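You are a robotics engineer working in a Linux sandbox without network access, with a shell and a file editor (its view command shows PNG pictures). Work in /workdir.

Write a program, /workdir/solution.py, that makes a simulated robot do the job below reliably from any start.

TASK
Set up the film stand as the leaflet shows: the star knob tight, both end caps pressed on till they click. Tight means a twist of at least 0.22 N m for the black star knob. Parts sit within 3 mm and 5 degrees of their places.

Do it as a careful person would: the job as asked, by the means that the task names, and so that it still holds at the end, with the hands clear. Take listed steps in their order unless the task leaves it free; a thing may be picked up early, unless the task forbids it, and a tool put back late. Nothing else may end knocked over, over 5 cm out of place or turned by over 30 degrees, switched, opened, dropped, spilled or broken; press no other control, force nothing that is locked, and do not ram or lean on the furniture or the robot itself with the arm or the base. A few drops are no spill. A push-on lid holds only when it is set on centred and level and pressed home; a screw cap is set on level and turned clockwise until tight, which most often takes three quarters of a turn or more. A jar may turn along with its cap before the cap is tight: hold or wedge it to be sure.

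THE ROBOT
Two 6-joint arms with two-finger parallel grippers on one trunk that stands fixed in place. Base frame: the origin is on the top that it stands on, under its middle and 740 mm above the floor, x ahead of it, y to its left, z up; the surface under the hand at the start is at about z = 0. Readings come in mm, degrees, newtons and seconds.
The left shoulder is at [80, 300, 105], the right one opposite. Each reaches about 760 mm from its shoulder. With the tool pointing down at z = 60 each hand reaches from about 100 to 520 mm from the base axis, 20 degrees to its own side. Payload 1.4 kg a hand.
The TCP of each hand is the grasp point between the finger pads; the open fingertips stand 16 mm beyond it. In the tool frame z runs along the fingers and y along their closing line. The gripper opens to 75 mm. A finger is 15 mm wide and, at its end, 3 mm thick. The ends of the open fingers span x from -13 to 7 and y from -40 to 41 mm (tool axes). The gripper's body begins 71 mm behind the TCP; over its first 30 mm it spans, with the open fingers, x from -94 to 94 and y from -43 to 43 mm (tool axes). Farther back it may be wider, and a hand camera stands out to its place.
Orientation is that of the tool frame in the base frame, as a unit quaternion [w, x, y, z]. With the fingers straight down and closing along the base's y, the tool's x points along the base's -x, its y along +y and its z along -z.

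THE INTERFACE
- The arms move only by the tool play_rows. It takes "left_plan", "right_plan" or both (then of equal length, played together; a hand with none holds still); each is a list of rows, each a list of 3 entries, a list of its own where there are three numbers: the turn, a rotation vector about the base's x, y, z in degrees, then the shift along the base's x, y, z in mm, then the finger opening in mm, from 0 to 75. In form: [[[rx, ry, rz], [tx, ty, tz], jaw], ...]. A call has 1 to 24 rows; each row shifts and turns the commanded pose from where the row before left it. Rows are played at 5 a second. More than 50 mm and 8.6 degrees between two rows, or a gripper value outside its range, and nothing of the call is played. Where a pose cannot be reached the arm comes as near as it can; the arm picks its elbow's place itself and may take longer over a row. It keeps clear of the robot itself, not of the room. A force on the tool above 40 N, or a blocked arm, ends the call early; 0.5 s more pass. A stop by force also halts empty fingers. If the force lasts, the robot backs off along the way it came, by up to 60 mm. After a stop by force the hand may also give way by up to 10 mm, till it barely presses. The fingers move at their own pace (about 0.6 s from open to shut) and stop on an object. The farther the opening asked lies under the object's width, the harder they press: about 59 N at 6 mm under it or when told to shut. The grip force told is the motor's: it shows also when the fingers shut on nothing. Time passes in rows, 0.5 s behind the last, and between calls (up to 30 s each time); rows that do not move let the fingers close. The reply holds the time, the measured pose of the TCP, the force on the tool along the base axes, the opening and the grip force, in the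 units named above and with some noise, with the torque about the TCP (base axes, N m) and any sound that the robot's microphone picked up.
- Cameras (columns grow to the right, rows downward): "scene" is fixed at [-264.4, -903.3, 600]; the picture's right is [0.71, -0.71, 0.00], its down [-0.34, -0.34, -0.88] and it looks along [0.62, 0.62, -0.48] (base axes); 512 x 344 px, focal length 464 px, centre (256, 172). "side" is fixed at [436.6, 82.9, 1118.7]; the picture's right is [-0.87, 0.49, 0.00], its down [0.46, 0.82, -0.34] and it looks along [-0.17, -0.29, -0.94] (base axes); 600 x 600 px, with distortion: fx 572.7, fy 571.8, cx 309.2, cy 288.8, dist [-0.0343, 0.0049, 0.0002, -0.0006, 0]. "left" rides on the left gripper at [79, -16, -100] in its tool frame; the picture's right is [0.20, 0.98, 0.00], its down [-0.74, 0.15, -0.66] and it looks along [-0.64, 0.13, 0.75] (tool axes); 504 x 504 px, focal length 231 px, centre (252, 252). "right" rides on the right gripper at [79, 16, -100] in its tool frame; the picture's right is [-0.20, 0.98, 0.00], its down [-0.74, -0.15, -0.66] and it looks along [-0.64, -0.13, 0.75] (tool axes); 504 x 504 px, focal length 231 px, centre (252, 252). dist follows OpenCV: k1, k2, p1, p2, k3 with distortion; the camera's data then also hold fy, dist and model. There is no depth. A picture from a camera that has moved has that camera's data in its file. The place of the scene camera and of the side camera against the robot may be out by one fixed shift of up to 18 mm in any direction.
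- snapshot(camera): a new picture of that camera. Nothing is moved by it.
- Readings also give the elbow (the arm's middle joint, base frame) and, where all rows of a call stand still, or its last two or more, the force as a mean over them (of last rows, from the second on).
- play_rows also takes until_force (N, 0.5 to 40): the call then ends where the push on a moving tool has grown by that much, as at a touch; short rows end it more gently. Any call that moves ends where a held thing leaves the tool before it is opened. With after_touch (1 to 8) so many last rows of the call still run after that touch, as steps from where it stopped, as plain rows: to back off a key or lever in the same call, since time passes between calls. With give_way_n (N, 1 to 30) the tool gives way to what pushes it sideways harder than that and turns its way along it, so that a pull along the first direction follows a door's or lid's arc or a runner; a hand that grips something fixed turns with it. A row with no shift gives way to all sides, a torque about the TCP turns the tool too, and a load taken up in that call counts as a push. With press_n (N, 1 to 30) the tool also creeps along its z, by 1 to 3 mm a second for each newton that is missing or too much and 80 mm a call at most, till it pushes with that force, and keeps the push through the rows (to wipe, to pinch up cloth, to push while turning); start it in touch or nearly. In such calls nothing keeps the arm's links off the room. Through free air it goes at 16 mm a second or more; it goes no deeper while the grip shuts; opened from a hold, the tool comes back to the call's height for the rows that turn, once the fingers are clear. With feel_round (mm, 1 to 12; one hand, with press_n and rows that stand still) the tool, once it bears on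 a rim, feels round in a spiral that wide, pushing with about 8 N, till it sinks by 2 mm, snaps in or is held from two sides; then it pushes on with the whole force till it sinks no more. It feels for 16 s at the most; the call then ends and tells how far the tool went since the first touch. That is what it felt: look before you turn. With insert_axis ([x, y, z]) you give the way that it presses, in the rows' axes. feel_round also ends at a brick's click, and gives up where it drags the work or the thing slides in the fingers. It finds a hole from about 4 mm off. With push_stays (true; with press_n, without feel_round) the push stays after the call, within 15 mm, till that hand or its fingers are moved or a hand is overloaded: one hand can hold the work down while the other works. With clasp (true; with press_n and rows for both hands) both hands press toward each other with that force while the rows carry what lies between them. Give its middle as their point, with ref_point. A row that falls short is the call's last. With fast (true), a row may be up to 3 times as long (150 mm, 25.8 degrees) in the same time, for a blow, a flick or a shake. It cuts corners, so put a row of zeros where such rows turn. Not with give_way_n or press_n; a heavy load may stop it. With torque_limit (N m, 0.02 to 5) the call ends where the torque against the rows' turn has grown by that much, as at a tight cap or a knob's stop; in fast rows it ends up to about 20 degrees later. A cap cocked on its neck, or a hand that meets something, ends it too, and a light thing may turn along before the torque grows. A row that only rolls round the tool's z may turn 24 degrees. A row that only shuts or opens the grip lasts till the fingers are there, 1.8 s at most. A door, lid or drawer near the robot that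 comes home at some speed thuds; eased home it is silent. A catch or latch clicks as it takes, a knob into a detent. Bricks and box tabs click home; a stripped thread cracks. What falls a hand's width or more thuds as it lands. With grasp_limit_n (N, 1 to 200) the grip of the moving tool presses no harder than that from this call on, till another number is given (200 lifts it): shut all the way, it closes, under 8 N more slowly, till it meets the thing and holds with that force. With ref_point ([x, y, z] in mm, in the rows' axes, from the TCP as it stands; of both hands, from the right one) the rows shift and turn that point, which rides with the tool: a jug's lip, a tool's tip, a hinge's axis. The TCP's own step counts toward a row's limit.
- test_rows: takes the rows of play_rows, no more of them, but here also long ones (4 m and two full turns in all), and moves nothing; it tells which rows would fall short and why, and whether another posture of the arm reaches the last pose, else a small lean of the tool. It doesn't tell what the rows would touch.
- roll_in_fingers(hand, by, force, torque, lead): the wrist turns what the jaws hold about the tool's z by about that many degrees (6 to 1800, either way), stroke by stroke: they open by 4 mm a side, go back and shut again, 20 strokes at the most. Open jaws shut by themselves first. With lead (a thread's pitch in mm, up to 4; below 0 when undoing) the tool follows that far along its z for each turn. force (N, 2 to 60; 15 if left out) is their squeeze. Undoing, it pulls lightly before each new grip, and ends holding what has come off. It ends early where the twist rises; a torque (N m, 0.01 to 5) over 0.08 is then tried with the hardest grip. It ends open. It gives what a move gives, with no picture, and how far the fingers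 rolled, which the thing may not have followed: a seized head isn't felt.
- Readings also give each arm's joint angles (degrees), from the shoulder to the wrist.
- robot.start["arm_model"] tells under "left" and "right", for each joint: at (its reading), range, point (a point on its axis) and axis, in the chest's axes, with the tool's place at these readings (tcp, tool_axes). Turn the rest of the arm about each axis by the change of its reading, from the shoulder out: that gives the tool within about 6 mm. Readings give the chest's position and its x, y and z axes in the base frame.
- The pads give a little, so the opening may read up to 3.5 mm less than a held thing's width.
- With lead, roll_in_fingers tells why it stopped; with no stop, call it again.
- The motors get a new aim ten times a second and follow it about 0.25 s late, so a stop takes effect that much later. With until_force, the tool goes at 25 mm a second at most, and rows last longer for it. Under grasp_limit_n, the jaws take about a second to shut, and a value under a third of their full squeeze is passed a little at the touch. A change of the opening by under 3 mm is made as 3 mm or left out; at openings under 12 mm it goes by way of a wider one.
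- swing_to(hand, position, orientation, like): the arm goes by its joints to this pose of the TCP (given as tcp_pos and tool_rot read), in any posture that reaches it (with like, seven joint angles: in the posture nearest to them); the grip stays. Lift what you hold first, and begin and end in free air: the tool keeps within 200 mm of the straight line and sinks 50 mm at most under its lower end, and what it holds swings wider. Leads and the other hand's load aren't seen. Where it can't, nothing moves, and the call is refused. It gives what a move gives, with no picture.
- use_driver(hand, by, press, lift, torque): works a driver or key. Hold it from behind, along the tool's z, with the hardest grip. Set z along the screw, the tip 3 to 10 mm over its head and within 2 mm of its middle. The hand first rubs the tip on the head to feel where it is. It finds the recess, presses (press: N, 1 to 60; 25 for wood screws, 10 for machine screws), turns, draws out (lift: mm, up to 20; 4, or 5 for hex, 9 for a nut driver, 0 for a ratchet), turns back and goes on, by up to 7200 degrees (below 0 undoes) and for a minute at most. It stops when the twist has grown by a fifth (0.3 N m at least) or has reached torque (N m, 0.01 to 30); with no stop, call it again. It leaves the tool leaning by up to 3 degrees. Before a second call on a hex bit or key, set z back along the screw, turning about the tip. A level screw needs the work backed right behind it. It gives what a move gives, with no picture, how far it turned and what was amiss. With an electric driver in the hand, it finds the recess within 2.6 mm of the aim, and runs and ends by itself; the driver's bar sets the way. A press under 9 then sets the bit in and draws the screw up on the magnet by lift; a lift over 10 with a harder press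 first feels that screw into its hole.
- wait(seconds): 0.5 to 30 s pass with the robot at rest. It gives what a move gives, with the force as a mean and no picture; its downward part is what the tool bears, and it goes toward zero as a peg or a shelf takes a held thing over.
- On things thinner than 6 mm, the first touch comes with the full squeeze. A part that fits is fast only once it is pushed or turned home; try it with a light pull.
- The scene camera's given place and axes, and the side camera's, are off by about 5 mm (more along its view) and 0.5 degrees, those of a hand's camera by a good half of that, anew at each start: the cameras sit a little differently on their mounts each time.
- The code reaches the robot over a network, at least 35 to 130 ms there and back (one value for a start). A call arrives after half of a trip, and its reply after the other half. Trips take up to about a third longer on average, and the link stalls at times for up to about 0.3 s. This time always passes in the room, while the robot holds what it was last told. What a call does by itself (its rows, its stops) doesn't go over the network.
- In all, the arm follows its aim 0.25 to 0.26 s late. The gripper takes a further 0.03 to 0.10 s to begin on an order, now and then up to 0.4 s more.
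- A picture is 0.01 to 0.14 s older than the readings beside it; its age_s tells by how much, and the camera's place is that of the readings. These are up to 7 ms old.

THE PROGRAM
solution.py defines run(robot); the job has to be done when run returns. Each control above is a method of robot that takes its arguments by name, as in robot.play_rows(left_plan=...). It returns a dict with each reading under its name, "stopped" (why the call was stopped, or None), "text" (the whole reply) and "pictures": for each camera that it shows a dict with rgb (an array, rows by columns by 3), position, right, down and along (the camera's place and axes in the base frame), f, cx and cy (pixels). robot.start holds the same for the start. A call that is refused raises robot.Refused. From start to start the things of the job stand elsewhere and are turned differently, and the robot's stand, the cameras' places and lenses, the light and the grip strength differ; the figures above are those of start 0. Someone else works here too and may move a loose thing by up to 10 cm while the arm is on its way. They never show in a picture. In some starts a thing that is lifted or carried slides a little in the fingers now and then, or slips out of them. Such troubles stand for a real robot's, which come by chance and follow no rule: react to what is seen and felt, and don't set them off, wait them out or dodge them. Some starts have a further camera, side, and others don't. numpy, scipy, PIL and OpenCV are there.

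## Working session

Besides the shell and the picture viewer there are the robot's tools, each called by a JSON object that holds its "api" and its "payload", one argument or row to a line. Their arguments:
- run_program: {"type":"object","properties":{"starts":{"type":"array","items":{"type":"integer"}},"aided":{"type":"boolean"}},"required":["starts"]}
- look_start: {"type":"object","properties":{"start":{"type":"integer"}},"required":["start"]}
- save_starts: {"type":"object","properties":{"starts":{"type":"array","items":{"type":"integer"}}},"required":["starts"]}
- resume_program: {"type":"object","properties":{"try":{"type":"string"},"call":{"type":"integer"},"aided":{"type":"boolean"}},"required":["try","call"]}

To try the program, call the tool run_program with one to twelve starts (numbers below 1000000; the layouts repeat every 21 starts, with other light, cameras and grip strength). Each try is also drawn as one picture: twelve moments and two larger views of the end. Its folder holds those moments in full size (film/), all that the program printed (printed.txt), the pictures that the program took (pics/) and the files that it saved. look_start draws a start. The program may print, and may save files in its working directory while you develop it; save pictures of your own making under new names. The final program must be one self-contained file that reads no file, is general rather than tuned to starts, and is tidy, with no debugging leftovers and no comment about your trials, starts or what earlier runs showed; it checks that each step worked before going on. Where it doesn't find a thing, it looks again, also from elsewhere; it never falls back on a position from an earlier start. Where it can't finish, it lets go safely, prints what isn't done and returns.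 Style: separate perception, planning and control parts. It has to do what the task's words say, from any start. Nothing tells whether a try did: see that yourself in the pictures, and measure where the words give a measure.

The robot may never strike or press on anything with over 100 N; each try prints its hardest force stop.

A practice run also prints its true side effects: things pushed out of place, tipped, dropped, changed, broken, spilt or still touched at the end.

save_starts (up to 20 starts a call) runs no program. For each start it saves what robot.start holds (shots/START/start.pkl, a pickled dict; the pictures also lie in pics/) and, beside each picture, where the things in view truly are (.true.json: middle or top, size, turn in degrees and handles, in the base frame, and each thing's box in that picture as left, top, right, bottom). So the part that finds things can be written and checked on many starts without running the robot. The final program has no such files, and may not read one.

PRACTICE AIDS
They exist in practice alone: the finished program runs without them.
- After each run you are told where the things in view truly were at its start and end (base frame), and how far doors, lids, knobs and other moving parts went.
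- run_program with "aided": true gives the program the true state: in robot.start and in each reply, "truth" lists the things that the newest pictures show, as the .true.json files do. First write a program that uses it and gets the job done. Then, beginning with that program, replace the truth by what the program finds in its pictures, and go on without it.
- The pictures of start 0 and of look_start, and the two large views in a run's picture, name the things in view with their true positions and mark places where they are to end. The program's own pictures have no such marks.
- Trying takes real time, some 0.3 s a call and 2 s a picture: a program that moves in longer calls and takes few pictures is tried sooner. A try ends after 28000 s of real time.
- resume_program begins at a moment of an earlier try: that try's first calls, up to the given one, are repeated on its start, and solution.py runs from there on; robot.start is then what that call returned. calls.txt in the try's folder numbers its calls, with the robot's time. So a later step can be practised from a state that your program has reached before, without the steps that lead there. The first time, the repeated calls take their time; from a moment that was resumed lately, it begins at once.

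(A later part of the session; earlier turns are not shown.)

```bash
cd /workdir; cat src/s1_geometry.py src/s2_models.py
```

```text
"""Sets up the film stand as its leaflet shows.

Units are millimetres, degrees, newtons and seconds; a pose is a 4 x 4 matrix.
The file has six parts: geometry, models, perception, planning, control and the task.
"""
import itertools
from contextlib import contextmanager
from dataclasses import dataclass, field, replace
from functools import lru_cache, partial

import cv2
import numpy as np
from scipy import ndimage
from scipy.cluster.vq import kmeans, vq
from scipy.linalg import block_diag
from scipy.spatial import ConvexHull
from scipy.spatial.transform import Rotation


# ======================================================================================
# Geometry and the arms' kinematics
# ======================================================================================

UP = np.array([0.0, 0.0, 1.0])


def vec(*values):
    return np.array(values, float)


def norm(v):
    return np.linalg.norm(v, axis=-1)


def wrap(angle, period=360.0):
    return (angle + period / 2) % period - period / 2


def heading(v):
    return np.degrees(np.arctan2(v[1], v[0]))


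def direction(yaw):
    return vec(np.cos(np.radians(yaw)), np.sin(np.radians(yaw)), 0)


def angle_between(a, b):
    return np.degrees(np.arccos(np.clip(a @ b / (norm(a) * norm(b)), -1, 1)))


def shift(x, y=None, z=None):
    pose = np.eye(4)
    pose[:3, 3] = x if y is None else (x, y, z)
    return pose


def turn(axis, angle):
    """A rotation about the x (0), y (1) or z (2) axis; many at once for many angles."""
    a = np.radians(angle)
    pose = np.zeros(np.shape(a) + (4, 4))
    i, j = (axis + 1) % 3, (axis + 2) % 3
    pose[..., axis, axis] = pose[..., 3, 3] = 1
    pose[..., i, i] = pose[..., j, j] = np.cos(a)
    pose[..., j, i] = np.sin(a)
    pose[..., i, j] = -np.sin(a)
    return pose


def inverse(pose):
    out = np.eye(4)
    out[:3, :3] = pose[:3, :3].T
    out[:3, 3] = -pose[:3, 3] @ pose[:3, :3]
    return out


def apply(pose, points):
    return points @ np.swapaxes(pose[..., :3, :3], -1, -2) + (
        pose[:3, 3] if pose.ndim == 2 else pose[..., None, :3, 3])


def nudge(pose, step):
    """Shifts a pose by step[:3] and turns it about its origin by the vector step[3:]."""
    out = pose.copy()
    out[:3, :3] = cv2.Rodrigues(np.radians(np.asarray(step[3:], float)))[0] @ pose[:3, :3]
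    out[:3, 3] += step[:3]
    return out


def difference(pose, start):
    """The step that nudges start onto pose."""
    spin = Rotation.from_matrix(pose[:3, :3] @ start[:3, :3].T).as_rotvec(degrees=True)
    return np.r_[pose[:3, 3] - start[:3, 3], spin]


def raised(pose, height):
    return shift(0, 0, height) @ pose


def turned(pose, axis, angles):
    """A pose turned clockwise by an angle, or by each of many, about the upright line through a point."""
    return shift(axis) @ turn(2, -angles) @ shift(-axis) @ pose


def spread(*sigmas):
    return np.diag(np.square(vec(*sigmas)))


HANDS = {"left": 1, "right": -1}
UPPER_ARM, FOREARM, WRIST = 264.0, vec(245, 0, 60), 74.0
TCP_FROM_WRIST = vec(44, 0, 166.4)
POINTING_DOWN = np.diag([-1.0, 1.0, -1.0, 1.0])
# The elbow is kept some degrees from its end: at full stretch the hand strays from where it is read.
JOINT_LIMITS = {
    "left": (vec(-173, -88, 31, -88, -88, -118), vec(148, 118, 175, 88, 88, 118)),
    "right": (vec(-148, -88, 31, -88, -88, -118), vec(173, 118, 175, 88, 88, 118)),
}
CAMERA_MOUNT = {
    "left": nudge(np.eye(4), (78.7, -16.4, -99.5, -34.35, -27.99, 74.68)),
    "right": nudge(np.eye(4), (78.7, 16.4, -99.5, -29.5, -36.27, 96.8)),
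}


def arm_base(hand):
    return vec(60, 300 * HANDS[hand], 105)


def bearing(hand, point):
    return heading(point - arm_base(hand))


def tool_pose(point, yaw, tilt):
    """The tool at a point, its closing line level, its fingers leaning by tilt toward yaw."""
    return shift(point) @ turn(2, yaw) @ turn(1, -tilt) @ POINTING_DOWN


def link_poses(hand, joints):
    """Poses of the upper arm, forearm, wrist and tool; the joints may be many sets."""
    q = np.moveaxis(np.asarray(joints, float), -1, 0)
    upper = shift(arm_base(hand)) @ turn(2, q[0]) @ shift(20, 0, 0) @ turn(1, q[1])
    fore = upper @ shift(0, 0, UPPER_ARM) @ turn(1, q[2] - 90)
    wrist = fore @ shift(FOREARM) @ turn(1, q[3] - 90) @ shift(0, 0, -WRIST)
    tool = wrist @ turn(0, q[4]) @ turn(2, q[5]) @ POINTING_DOWN @ shift(TCP_FROM_WRIST)
    return upper, fore, wrist, tool


def forward(hand, joints):
    return link_poses(hand, joints)[3]


def solve_joints(hand, poses):
    """The joints for one pose or many; NaN where the arm is too short."""
    rot = poses[..., :3, :3]
    wrist = poses[..., :3, 3] - rot @ TCP_FROM_WRIST - arm_base(hand)
    yaw = np.arctan2(wrist[..., 1], wrist[..., 0])
    m = turn(2, -np.degrees(yaw))[..., :3, :3] @ rot @ POINTING_DOWN[:3, :3]
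    pitch = np.arctan2(m[..., 0, 2], m[..., 2, 2])
    out = norm(wrist[..., :2]) - 20 + WRIST * np.sin(pitch)
    up = wrist[..., 2] + WRIST * np.cos(pitch)
    fore = norm(FOREARM)
    cosine = (out ** 2 + up ** 2 - UPPER_ARM ** 2 - fore ** 2) / (2 * UPPER_ARM * fore)
    bend = np.arccos(np.where(np.abs(cosine) < 1, cosine, np.nan))
    shoulder = np.arctan2(out, up) - np.arctan2(fore * np.sin(bend), UPPER_ARM + fore * np.cos(bend))
    elbow = bend + np.arctan2(FOREARM[2], FOREARM[0])
    return np.degrees(np.stack([
        yaw, shoulder, elbow, pitch + np.pi - shoulder - elbow,
        np.arcsin(np.clip(-m[..., 1, 2], -1, 1)), np.arctan2(m[..., 1, 0], m[..., 1, 1])], -1))


def within_limits(hand, joints, margin):
    """The joints, or NaN where one of them comes within the margin of its end."""
    low, high = JOINT_LIMITS[hand]
    return np.where(np.all((joints > low + margin) & (joints < high - margin), -1)[..., None], joints, np.nan)


# ======================================================================================
# Models: the shapes of the parts, the stand and the robot
# ======================================================================================

def along_line(a, b, spacing):
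    """Rows of a point, and the stretch of line that it stands for, from a to b."""
    count = max(1, round(norm(b - a) / spacing))
    return [(a + (b - a) * (k + 0.5) / count, (b - a) / count) for k in range(count)]


class Solid:
    """A convex body. An edge sample holds a point, a tangent and the normals on both sides."""

    def __init__(self, corners):
        corners = np.asarray(corners, float)
        hull = ConvexHull(corners)
        self.corners = corners[hull.vertices]
        self.planes = np.unique(hull.equations.round(5), axis=0)
        self.middle = (corners.min(0) + corners.max(0)) / 2
        self.radius = norm(corners - self.middle).max()
        normals, edges = hull.equations[:, :3], []
        for face, others in enumerate(hull.neighbors):
            for k, other in enumerate(others):
                if face < other and normals[face] @ normals[other] < 0.9999:
                    ends = corners[np.delete(hull.simplices[face], k)]
                    edges += [(*sample, normals[face], normals[other])
                              for sample in along_line(*ends, max(1.5, self.radius / 40))]
        self.edges = np.array(edges)

    def distance(self, points):
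        return (points @ self.planes[:, :3].T + self.planes[:, 3]).max(-1)

    def entry(self, eye, rays, swell):
        """At what multiple of each ray it enters the swollen body; infinity where it misses."""
        result = np.full(len(rays), np.inf)
        near = norm(np.cross(rays, self.middle - eye)) < (self.radius + 2 * abs(swell)) * norm(rays)
        if near.any():
            speed = rays[near] @ self.planes[:, :3].T + 1e-9
            reach = (swell - self.planes[:, 3] - self.planes[:, :3] @ eye) / speed
            enter = np.where(speed < 0, reach, 0).max(1)
            leave = np.where(speed > 0, reach, np.inf).min(1)
            result[near] = np.where(enter < leave, enter, np.inf)
        return result


def circle(radius, z, at=(0, 0), sides=40):
    a = np.linspace(0, 2 * np.pi, sides, endpoint=False)
    return np.c_[at[0] + radius * np.cos(a), at[1] + radius * np.sin(a), np.full(sides, z)]


def lathe(*profile, at=(0, 0), sides=40):
    """A convex turned body from (radius, height) pairs."""
    return Solid(np.vstack([circle(radius, z, at, sides) for radius, z in profile]))


def block(xs, ys, zs):
    return Solid(list(itertools.product(xs, ys, zs)))


def rim(radius, z, facing=1, at=(0, 0)):
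    """Edge samples round a hole in a level face."""
    points = circle(radius, z, at, max(16, int(4 * radius)))
    tangents = (np.roll(points, -1, 0) - np.roll(points, 1, 0)) / 2
    normals = np.tile(UP * facing, (len(points), 1))
    return np.stack([points, tangents, normals, normals], 1)


class Shape:
    """A thing made of convex bodies, with the rims of its holes. A smooth one shows no creases."""

    def __init__(self, *solids, rims=(), smooth=False):
        self.solids, self.smooth = solids, smooth
        self.edges = np.concatenate([solid.edges for solid in solids] + list(rims))
        self.corners = np.vstack([solid.corners for solid in solids])
        self.radius = norm(self.corners[:, :2]).max()

    def distance(self, points):
        return np.min([solid.distance(points) for solid in self.solids], 0)

    def entry(self, eye, rays, swell):
        return np.min([solid.entry(eye, rays, swell) for solid in self.solids], 0)

    @lru_cache(maxsize=None)
    def skin(self, spacing):
        """Points spread over the surface."""
        points = [self.corners, self.edges[:, 0]]
        for solid in self.solids:
            low, high = solid.corners.min(0), solid.corners.max(0)
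            axes = [np.linspace(a, b, int((b - a) / spacing) + 2) for a, b in zip(low, high)]
            grid = np.stack(np.meshgrid(*axes), -1).reshape(-1, 3)
            depths = grid @ solid.planes[:, :3].T + solid.planes[:, 3]
            depth, normal = depths.max(1), solid.planes[depths.argmax(1), :3]
            points.append((grid - normal * depth[:, None])[(depth < 0.1) & (depth > -spacing / 2)])
        points = np.vstack(points)
        points = points[self.distance(points) > -0.5]
        return points[np.unique(np.round(points / spacing), axis=0, return_index=True)[1]]


@dataclass(frozen=True, eq=False)
class Kind:
    """A sort of thing. Its frame lies in the middle of its foot, as it stands in the assembly.

    The shapes follow the edges that a camera sees, which lie a little inside the rounded corners.
    """
    name: str
    colour: str
    shape: Shape
    height: float
    width: float = 0.0  # across its y, where it is held
    tips: tuple = ()  # how far above its foot the fingertips are in the usual grip and in a high one
    pinches: tuple = ()  # how far above its foot it can be pinched for turning it over
    rests: tuple = ((0, 0),)  # angles from upright at which it can lie, and from which it still tips back there
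    symmetry: float = 0.0  # it looks the same after a turn by this; 0 stands for any turn
    two_ended: bool = False
    count: int = 1

    @property
    def opening(self):
        return min(75.0, self.width + 17.0)

    def resting(self, angle):
        """Its pose on the table with its middle over the origin and its axis leaning by an angle toward x."""
        pose = turn(1, angle) @ turn(2, self.symmetry / 2 * (45 < angle < 135)) @ shift(0, 0, -self.height / 2)
        inset = self.shape.corners[:, 2].min() * abs(pose[2, 2])
        return raised(pose, inset - apply(pose, self.shape.corners)[:, 2].min())


def drum(radius, height, hole, bevel):
    return Shape(lathe((radius, bevel), (radius, height - bevel)),
                 rims=[rim(hole, height - bevel), rim(hole, bevel, -1)])


def plug(flange_up):
    def level(z):
        return 30 - z if flange_up else z
    return Shape(lathe((27, level(0.4)), (27, level(9.5))),
                 lathe((18.6, level(9.5)), (18.6, level(18.6)), (15.5, level(30))),
                 rims=[rim(5.9, level(30), 1 - 2 * flange_up), rim(5.6, level(0.4), 2 * flange_up - 1)])


def star_knob():
    profile = ((7.7, 8), (8, 8.3), (8, 22.2), (7.4, 23.5), (6.2, 24))
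    lobes = [lathe(*profile, at=direction(yaw) * 16, sides=16) for yaw in range(0, 360, 60)]
    return Shape(lathe((13, 0), (13, 24), sides=24), *lobes, rims=[rim(5.3, 24), rim(5.3, 0, -1)], smooth=True)


def film_roll():
    return Shape(lathe((27.6, 4.6), (27.6, 55.4)), lathe((21.8, 0), (21.8, 60)), rims=[rim(19, 60), rim(19, 0, -1)])


def tie_bar():
    return Shape(block((-42, 42), (-12, 12), (0.2, 9.8)),
                 rims=[rim(4.5, z, facing, (x, 0)) for x in (-30.1, 30.1) for z, facing in ((9.8, 1), (0.2, -1))])


def end_cap():
    profile = ((7.3, 0.2), (7.68, 0.7), (7.68, 14.3), (6.6, 15.2), (5, 15.7))
    return Shape(lathe(*profile), rims=[rim(5, 0.2, -1)], smooth=True)


def roller_holder():
    return Shape(block((-60, 60), (-30, 30), (0.5, 11.5)),
                 *(lathe((3.5, 11.5), (3.5, 40), at=(x, 0), sides=12) for x in (-30, 30)))


CORK = Kind("cork brake disc", "brown", drum(30, 10, 5.5, 0.3), height=10, width=60, tips=(2.5, 4.5),
            pinches=(5,), rests=((0, 50), (90, 90)), two_ended=True)
RED_PLUG = Kind("red core plug", "red", plug(flange_up=False), height=30, width=54, tips=(2.5, 14),
                pinches=(5, 23), rests=((0, 50), (119, 128), (180, 180)))
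FILM_ROLL = Kind("black film roll", "dusky", film_roll(), height=60, width=56, tips=(24, 36),
                 pinches=(30, 42), rests=((0, 20), (90, 90)), two_ended=True)
YELLOW_PLUG = Kind("yellow core plug", "yellow", plug(flange_up=True), height=30, width=54, tips=(18, 21),
                   pinches=(25, 7), rests=((0, 24), (61, 98), (180, 180)))
RING = Kind("steel pressure ring", "pale", drum(16, 10, 6.2, 0.2), height=10, width=32, tips=(2.5, 4.5),
            pinches=(5,), rests=((0, 45), (90, 90)), two_ended=True)
KNOB = Kind("black star knob", "black", star_knob(), height=24, width=42, tips=(8, 13),
            pinches=(14,), rests=((0, 24), (90, 104), (180, 180)), symmetry=60)
ROLLER = Kind("white guide roller", "pale", drum(11, 75, 4.5, 0.4), height=75, width=22, tips=(42, 58),
              pinches=(60, 45), rests=((0, 4), (90, 90)), two_ended=True, count=2)
TIE_BAR = Kind("tie bar", "pale", tie_bar(), height=10, width=24, tips=(2.5, 4.5),
               pinches=(6,), rests=((0, 58), (90, 90)), symmetry=180, two_ended=True)
CAP = Kind("green end cap", "green", end_cap(), height=16, width=16, tips=(4, 8),
           pinches=(8,), rests=((0, 24), (90, 115), (180, 180)), count=2)
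HOLDER = Kind("roller holder", "brown", roller_holder(), height=40, symmetry=180)
LOOSE_KINDS = (HOLDER, RED_PLUG, YELLOW_PLUG, CORK, FILM_ROLL, KNOB, CAP, ROLLER, TIE_BAR, RING)

SPINDLE, PINS = vec(0, 55, 126), (vec(-20, -30, 108), vec(20, -75, 108))
STAND = Kind("film stand", "blue", Shape(block((-60, 60), (-115, 115), (0.7, 11)), *(
    lathe((radius, 11), (radius, top[2] - 1.1), (radius - 1.1, top[2]), at=top, sides=24)
    for top, radius in ((SPINDLE, 4.7), (PINS[0], 3.85), (PINS[1], 3.85)))), height=126, symmetry=360)


@dataclass(frozen=True, eq=False)
class Step:
    """A step of the leaflet: what goes over which post, the height at which its foot ends up,
    and how far it may slide down by itself where the gripper has no room to follow."""
    kind: Kind
    post: np.ndarray
    height: float
    slide: float = 0.0

    @property
    def depth(self):
        return self.post[2] - self.height

    @property
    def pose(self):
        """The part's place in the stand's frame."""
        return shift(*self.post[:2], self.height) @ turn(2, heading(PINS[1] - PINS[0]))


STEPS = (
    Step(CORK, SPINDLE, 12, slide=60), Step(RED_PLUG, SPINDLE, 22, slide=50), Step(FILM_ROLL, SPINDLE, 32, slide=10),
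    Step(YELLOW_PLUG, SPINDLE, 72, slide=10), Step(RING, SPINDLE, 102), Step(KNOB, SPINDLE, 112),
    Step(ROLLER, PINS[0], 12, slide=20), Step(ROLLER, PINS[1], 12, slide=20),
    Step(TIE_BAR, (PINS[0] + PINS[1]) / 2, 87), Step(CAP, PINS[0], 98), Step(CAP, PINS[1], 98))


def prism(half_length, *section):
    return Solid([(x, y, z) for x in (-half_length, half_length) for y, z in section])


LEAFLET = Kind("leaflet", "paper", Shape(prism(210, (-96, 3), (-93, 1.5), (46, 263.5), (43, 265))),
               height=265, symmetry=360)
LEAFLET_BULK = Shape(prism(210, (-97, 0), (-97, 4), (42, 266), (48, 266), (97, 0)))

FINGER_SECTIONS = ((16, -4.4, 2.7), (-11, -29.3, 7.5), (-24, -41.2, 12.9), (-42, -60, 20.6), (-51, -94, 24.5),
                   (-70, -94, 24.5))


def finger_solids(jaw, sections):
    """Both fingers between cross-sections, each given as its z, its farthest x and its thickness."""
    return [Solid([(x, side * (jaw / 2 + w), z) for z, far, thick in pair for x in (far, 6) for w in (0, thick)])
            for side in (1, -1) for pair in zip(sections, sections[1:])]


@lru_cache(maxsize=None)
def fingers(jaw):
    """The slender ends of the fingers in the tool's frame."""
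    return Shape(*finger_solids(jaw, FINGER_SECTIONS[:3]), smooth=True)


@lru_cache(maxsize=None)
def palm(jaw):
    """The rest of the gripper in the tool's frame."""
    return Shape(*finger_solids(jaw, FINGER_SECTIONS[2:]), block((-94, 4), (-45, 45), (-100, -64)))


@lru_cache(maxsize=None)
def hand_camera(hand):
    """The camera and its stick in the tool's frame."""
    lens = CAMERA_MOUNT[hand]
    body = apply(lens, np.array(list(itertools.product((-16, 16), (-16, 16), (-28, -1)))))
    stick = [(x, y + dy, z + dz) for x, y, z in ((-20, 0, -125), lens[:3, 3] - lens[:3, 2] * 18)
             for dy in (-7, 7) for dz in (-7, 7)]
    return Shape(Solid(body), Solid(stick))


ARM_BALLS = (
    ((0, 0, 0, 52), (0, 0, 65, 42), (0, 0, 130, 42), (0, 0, 195, 45), (0, 0, 264, 60)),
    ((40, 0, 55, 55), (100, 0, 60, 36), (150, 0, 60, 35), (200, 0, 60, 35), (245, 0, 60, 42)),
    ((0, 0, 35, 40), (0, 0, 0, 40), (60, 0, 0, 42)),
    ((-44, 0, -140, 38), (-44, 0, -110, 38)))

ROBOT_POLE = Shape(
    lathe((51, 0), (51, 42), sides=16), lathe((46, 42), (46, 56), (31, 100), sides=12),
    Solid(np.vstack([circle(23, 95, at=(4, 0), sides=8), circle(28, 700, at=(-235, 0), sides=8)])))
ROBOT_FEET = Shape(
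    *(block((22, 98), (y - 102, y + 102), (0, 4)) for y in (-300, 300)),
    *(lathe((36, 0), (48, 60), (48, 140), at=(60, y), sides=12) for y in (-300, 300)), *ROBOT_POLE.solids)


@dataclass(eq=False)
class Thing:
    """A thing of the job and where it is believed to be."""
    kind: Kind
    pose: np.ndarray
    quality: float = 0.0
    fitted: bool = False
    stay: bool = False  # it may stay where it is till its turn comes
    askew: bool = False  # it leans or hangs on something instead of lying in one of its rests

    @property
    def place(self):
        return self.pose[:3, 3]

    @property
    def middle(self):
        return apply(self.pose, UP * self.kind.height / 2)

    @property
    def bottom(self):
        return apply(self.pose, self.kind.shape.corners)[:, 2].min()

    @property
    def angle(self):
        """How far it is from upright."""
        angle = angle_between(self.pose[:3, 2], UP)
        return min(angle, 180 - angle) if self.kind.two_ended else angle

    @property
    def reversed(self):
        """Its pose if it were turned end for end."""
        return self.pose @ shift(0, 0, self.kind.height) @ turn(0, 180)

    @property
    def ends(self):
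        """The poses in which it looks as it does, apart from turns about its axis."""
        return [self.pose] + [self.reversed] * self.kind.two_ended

    @property
    def inside(self):
        """Some points a little under its surface."""
        skin = self.kind.shape.skin(6)
        return 0.75 * apply(self.pose, skin[::len(skin) // 60 | 1]) + 0.25 * self.middle

    def play(self, across, up, yaw):
        """The covariance of its pose if its middle and its heading are in doubt by so much."""
        lever, lean = np.eye(6), 2 + yaw / 2 if self.askew else 0.1
        lever[:3, 3:] = np.radians(np.cross(np.eye(3), self.place - self.middle).T)
        shows_yaw = self.kind.symmetry or abs(self.pose[2, 2]) < 0.99
        return lever @ spread(across, across, up + 2 * self.askew, lean, lean, yaw if shows_yaw else 0.1) @ lever.T

    def overlaps(self, other):
        """Whether the two would fill much of the same room."""
        return any((a.kind.shape.distance(apply(inverse(a.pose), b.inside)) < 0).mean() > 0.15
                   for a, b in ((self, other), (other, self)))
```

```bash
cd /workdir; cat src/s3_vision.py
```

```text
# ======================================================================================
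# Perception: fitting shapes to pictures
# ======================================================================================

def sample(image, pixels, method=cv2.INTER_LINEAR):
    """The image's values at a two-dimensional array of pixel positions."""
    return cv2.remap(image, pixels.astype(np.float32), None, method, borderMode=cv2.BORDER_REPLICATE)


LEVELS = np.arange(1024.0)
LIGHT = np.where(LEVELS > 10, ((LEVELS + 14) / 269) ** 2.4, LEVELS / 3295)  # the light that an sRGB level stands for


def colour_cast(rgb):
    """A hand camera's colour cast, judged by the body of the gripper, which it always has in view."""
    cast = LIGHT[np.asarray(rgb)[410:490, 200:300]].mean((0, 1)) / (1, 1, 0.85)
    return cast / cast.prod() ** (1 / 3)


def balanced(rgb, cast):
    """A picture without its colour cast. Clipped channels are filled in from the others, as for a pale colour."""
    image = cv2.LUT(rgb, np.interp(LIGHT[:256, None, None] / cast, LIGHT, LEVELS).astype(np.float32) + 0.1)
    spots = np.nonzero(rgb > 248)[:2]
    values, clipped = image[spots], rgb[spots] > 248
    low = np.where(clipped, values.max(1, keepdims=True), values).min(1, keepdims=True)
    high = np.where(clipped, low, values).max(1, keepdims=True)
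    image[spots] = np.maximum(values, clipped * low ** 2 / high)
    return image


class Picture:
    """A hand camera's picture and how the arm stood for it. Edges are worked out only where they are asked for."""

    def __init__(self, hand, data, joints, jaw, cast=1.0):
        self.hand, self.joints, self.jaw = hand, joints, jaw
        self.raw, self.cast = np.ascontiguousarray(data["rgb"], np.uint8), cast
        self.focal, self.centre = data["f"], vec(data["cx"], data["cy"]) - 0.5
        self.size = vec(*self.raw.shape[1::-1])
        self.masks = {}

    def tones(self):
        """Logarithmic brightness, greenness and warmth."""
        mix = np.float32([[0.3, 0.5, 0.2], [-0.5, 1, -0.5], [0.5, 0, -0.5]])
        return cv2.transform(np.log(balanced(cv2.GaussianBlur(self.raw, (0, 0), 0.8), self.cast) + 4), mix)

    def window(self, pixels):
        """The first pixel and the slices of a window round a two-dimensional array of pixel positions."""
        low = np.clip(pixels.min((0, 1)) - 12, 0, self.size - 4).astype(int)
        high = np.maximum(pixels.max((0, 1)) + 13, low + 4).astype(int)
        return low, np.s_[low[1]:high[1], low[0]:high[0]]

    def slopes(self, window):
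        """Gradients of brightness and of two colour differences, against the local brightness."""
        mix = np.float32([[0.3, 0.5, 0.2], [-0.8, 1.6, -0.8], [0.7, 0, -0.7]])
        image = cv2.GaussianBlur(cv2.transform(balanced(self.raw[window], self.cast), mix), (0, 0), 0.6)
        level = cv2.GaussianBlur(image[..., 0], (0, 0), 6)[..., None] + 40
        return [cv2.Scharr(image, -1, dx, 1 - dx) / (32 * level) for dx in (1, 0)]

    def edge_field(self, window):
        """Edge strength from 0 to 1 as a vector that turns twice as fast as the edge."""
        gx, gy = self.slopes(window)
        doubled = [product @ np.ones(3, np.float32) for product in (gx * gx - gy * gy, 2 * gx * gy)]
        return np.dstack(doubled / (cv2.magnitude(*doubled) + 0.035 ** 2))

    def pixels(self, points):
        """Where points given in the camera's axes appear."""
        return points[..., :2] / np.maximum(points[..., 2:], 1) * self.focal + self.centre

    def rays(self, pixels):
        flat = (pixels - self.centre) / self.focal
        return np.concatenate([flat, np.ones_like(flat[..., :1])], -1)

    def inside(self, pixels, border=3):
        return np.all((pixels > border) & (pixels < self.size - 1 - border), -1)

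    def nearest_edges(self, pixels, normals, reach):
        """How far along each normal the best edge lies, and how clear it is from 0 to 1."""
        steps = np.arange(-reach - 1, reach + 1.01, 0.5)
        line = pixels[:, None] + normals[:, None] * steps[:, None]
        corner, window = self.window(line)
        gx, gy = (sample(slope, line - corner, cv2.INTER_CUBIC) for slope in self.slopes(window))
        nx, ny = normals.T[:, :, None, None]
        across, lengthwise = norm(gx * nx + gy * ny), norm(gx * ny - gy * nx)
        before, here, after = across[:, :-2], across[:, 1:-1], across[:, 2:]
        power = np.maximum(here ** 2 - 3 * lengthwise[:, 1:-1] ** 2, 0)
        clear = (here >= before) * (here >= after) * power / (power + 0.02 ** 2)
        best = (clear * here ** 0.5 * np.exp(-(steps[1:-1] / reach) ** 2)).argmax(1)
        a, b, c, clear = (v[np.arange(len(best)), best] for v in (before, here, after, clear))
        return steps[best + 1] + 0.25 * np.clip((c - a) / (2 * b - a - c + 1e-9), -1, 1), clear


@dataclass
class View:
    """A picture with its camera's place, the colour masks for it and what may hide things in it."""
    picture: Picture
    camera: np.ndarray
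    table_tone: np.ndarray
    screens: list = field(default_factory=list)

    def mask(self, colour, window=np.s_[:]):
        """Ones where the picture has a colour."""
        masks = self.picture.masks
        if not masks:
            masks.update({name: np.packbits(mask, 1) for name, mask in colour_masks(self.picture, self.table_tone)})
        return np.unpackbits(masks[colour], 1, self.picture.raw.shape[1])[window].astype(np.float32)

    def pixels(self, points):
        return self.picture.pixels(apply(inverse(self.camera), points))

    def ground(self, pixels, height):
        """Where the rays through pixels come down to a height."""
        rays = self.picture.rays(pixels) @ self.camera[:3, :3].T
        drop = (height - self.camera[2, 3]) / np.minimum(rays[..., 2:], -0.02)
        return self.camera[:3, 3] + rays * drop

    def open_to(self, points):
        """Which points lie in the picture and are hidden by none of the screens."""
        eye = self.camera[:3, 3]
        shown = self.picture.inside(self.pixels(points))
        for shape, pose, swell in self.screens:
            if shown.any():
                shown[shown] = shape.entry(
                    apply(inverse(pose), eye), (points[shown] - eye) @ pose[:3, :3], swell) > 1
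        return shown


class Outline:
    """The edges of a shape as a view would show them, and how they move when it is nudged."""

    def __init__(self, view, shape, pose, most=160):
        eye = apply(inverse(pose), view.camera[:3, 3])
        edges = shape.edges
        facing = np.einsum("nij,nj->ni", edges[:, 2:], eye - edges[:, 0]) > 0
        bend = (edges[:, 2] * edges[:, 3]).sum(1)
        border = facing[:, 0] != facing[:, 1]
        keep = border | (facing.all(1) & ((bend < 0.6) | (bend > 0.99999)))
        edges, border = edges[keep], border[keep]
        rays = edges[:, 0] - eye
        length = norm(np.cross(rays, edges[:, 1])) / norm(rays) ** 2 * view.picture.focal
        count = np.cumsum(length) // max(2.0, length.sum() / (1.5 * most))
        keep = np.diff(count, prepend=-1) > 0
        edges, border, rays = edges[keep], border[keep], rays[keep]
        entry = shape.entry(eye, rays, -0.25)
        points, outer = apply(pose, edges[:, 0]), border & np.isinf(entry)
        shown = entry > 1
        if shape.smooth:
            shown &= outer | np.all(edges[:, 2] == edges[:, 3], 1)
        keep = shown & view.open_to(points)
        self.share, self.outer = keep.sum() / max(1, shown.sum()), outer[keep]
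        edges, rays, points = edges[keep], rays[keep], points[keep]
        facing = np.einsum("nij,nj->ni", edges[:, 2:], rays) < 0
        self.on_top = self.outer & np.any(facing & (edges[:, 2:] @ pose[2, :3] > 0.7), 1)
        normals = np.cross(rays, edges[:, 1])
        normals *= np.where((normals * edges[:, 2:].sum(1)).sum(1) < 0, -1, 1)[:, None]
        normals = (normals @ pose[:3, :3].T @ view.camera[:3, :3])[:, :2]
        self.normals = normals / (norm(normals)[:, None] + 1e-9)
        self.points, self.pixels = points, view.pixels(points)
        arms = points - pose[:3, 3]
        moves = [np.broadcast_to(axis, arms.shape) for axis in np.eye(3)]
        moves += [np.radians(np.cross(axis, arms)) for axis in np.eye(3)]
        self.motion = np.stack([view.pixels(points + move * 0.01) - self.pixels for move in moves], -1) * 100

    def scores(self, view, steps, colour, blur):
        """How well edges and colour agree with the outline after each of the steps."""
        pixels = self.pixels + np.einsum("nik,sk->sni", self.motion, steps)
        corner, window = view.picture.window(pixels)
        edges, mask = (cv2.GaussianBlur(image, (0, 0), blur)
                       for image in (view.picture.edge_field(window), view.mask(colour, window)))
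        (nx, ny), step, pixels = self.normals.T, self.normals * (1.5 + blur / 2), pixels - corner
        doubled = sample(edges, pixels)
        score = doubled[..., 0] * (nx * nx - ny * ny) + doubled[..., 1] * 2 * nx * ny
        score += self.outer * (sample(mask, pixels - step) - 0.7 * sample(mask, pixels + step))
        return score.mean(1)


@dataclass
class Fit:
    """A shape's pose in one view.

    Support is the share of its outline that the picture confirms. Tint is the share that has its colour,
    all round or else along its top: the sides of a pale thing may take on the table's tone.
    """
    pose: np.ndarray
    cov: np.ndarray
    support: float = 0.0
    tint: float = 0.0
    share: float = 0.0
    count: int = 0

    @property
    def quality(self):
        return self.support * min(1.0, self.tint / 0.55)


def search_pose(view, shape, colour, pose, cov):
    """Draws poses from the prior and narrows in on those that match the picture best."""
    random = np.random.default_rng(0)
    weights, step, scatter = np.linalg.inv(cov), np.zeros(6), cov
    for _ in range(6):
        outline = Outline(view, shape, nudge(pose, step), most=70)
        if len(outline.pixels) < 8:
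            break
        wander = np.sqrt(np.einsum("nik,kl,nil->n", outline.motion, scatter, outline.motion).mean())
        if wander < 0.9:
            break
        trials = random.standard_normal((900 if wander > 5 else 300, 6)) @ np.linalg.cholesky(scatter).T * 1.4
        trials[0] = 0
        scores = outline.scores(view, trials, colour, np.clip(wander / 4, 0.7, 3))
        scores -= 0.006 * np.einsum("si,ij,sj->s", trials + step, weights, trials + step)
        best = trials[np.argsort(-scores)[:12]]
        scatter = 0.5 * np.cov(best.T) + 0.12 * scatter
        step = step + best[0]
    return step


def fit_pose(view, shape, colour, pose, cov):
    """The most likely pose of a shape, given a prior pose, its covariance and the view."""
    step = np.r_[search_pose(view, shape, colour, pose, cov), 0]
    prior = block_diag(np.linalg.inv(cov), 1 / 0.15 ** 2)
    for reach in (2.5, 2.0, 1.5, 1.5):
        outline = Outline(view, shape, nudge(pose, step[:6]))
        if len(outline.pixels) < 8:
            return Fit(pose, cov)
        offsets, clear = view.picture.nearest_edges(outline.pixels, outline.normals, reach)
        slopes = np.c_[np.einsum("ni,nik->nk", outline.normals, outline.motion), outline.outer]
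        offsets, change = offsets - step[6] * outline.outer, np.zeros(7)
        for scale in (reach / 2, reach / 3, reach / 4):
            weights = clear / (1 + ((offsets - slopes @ change) / scale) ** 2) ** 2 / 0.4 ** 2
            information = slopes.T @ (slopes * weights[:, None]) + prior
            change = np.linalg.solve(information, slopes.T @ (weights * offsets) - prior @ step)
        step += change
    agreed = (np.abs(offsets - slopes @ change) < 0.8) & (clear > 0.35)
    tints = sample(view.mask(colour), (outline.pixels - 2 * outline.normals)[None])[0]
    tint = max(tints[part].sum() / max(3, part.sum()) for part in (outline.outer, outline.on_top))
    return Fit(nudge(pose, step[:6]), np.linalg.inv(information)[:6, :6],
               agreed.mean(), tint, outline.share, len(agreed))


def colour_masks(picture, table_tone):
    """Each colour's name and its pixels, judged against the table's tone so that the light drops out."""
    level, green, warm = cv2.split(picture.tones() - np.float32([0, *table_tone]))
    like_table = (np.abs(green) < 0.05) & (np.abs(warm) < 0.09)
    light = level - np.percentile(level[like_table] if like_table.sum() > 2000 else level, 70)
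    yield "table", like_table & (light > -1.0)
    yield "blue", (warm < -0.2) & (green < 0.15)
    yield "red", (green < -0.24) & (warm > 0.07)
    yield "yellow", (warm > 0.3) & (green > 0.08) & (green > warm - 0.33)
    yield "brown", (warm > 0.15) & (green < warm - 0.19) & (green > -0.22) & (green < 0.12)
    yield "green", (green > 0.2) & (warm < 0.15) & (light > -1.8)
    yield "black", light < -0.85
    yield "dusky", (light < -0.6) & (np.abs(green) < 0.16) & (np.abs(warm - 0.1) < 0.2) | (light < -1.6)
    yield "paper", (green < -0.06) & (green > -0.25) & (np.abs(warm) < 0.25) & (light > -0.3)
    yield "pale", (green < -0.04) & (green > -0.25) & (warm > -0.25) & (warm < 0.12) & (light > -0.9)
```

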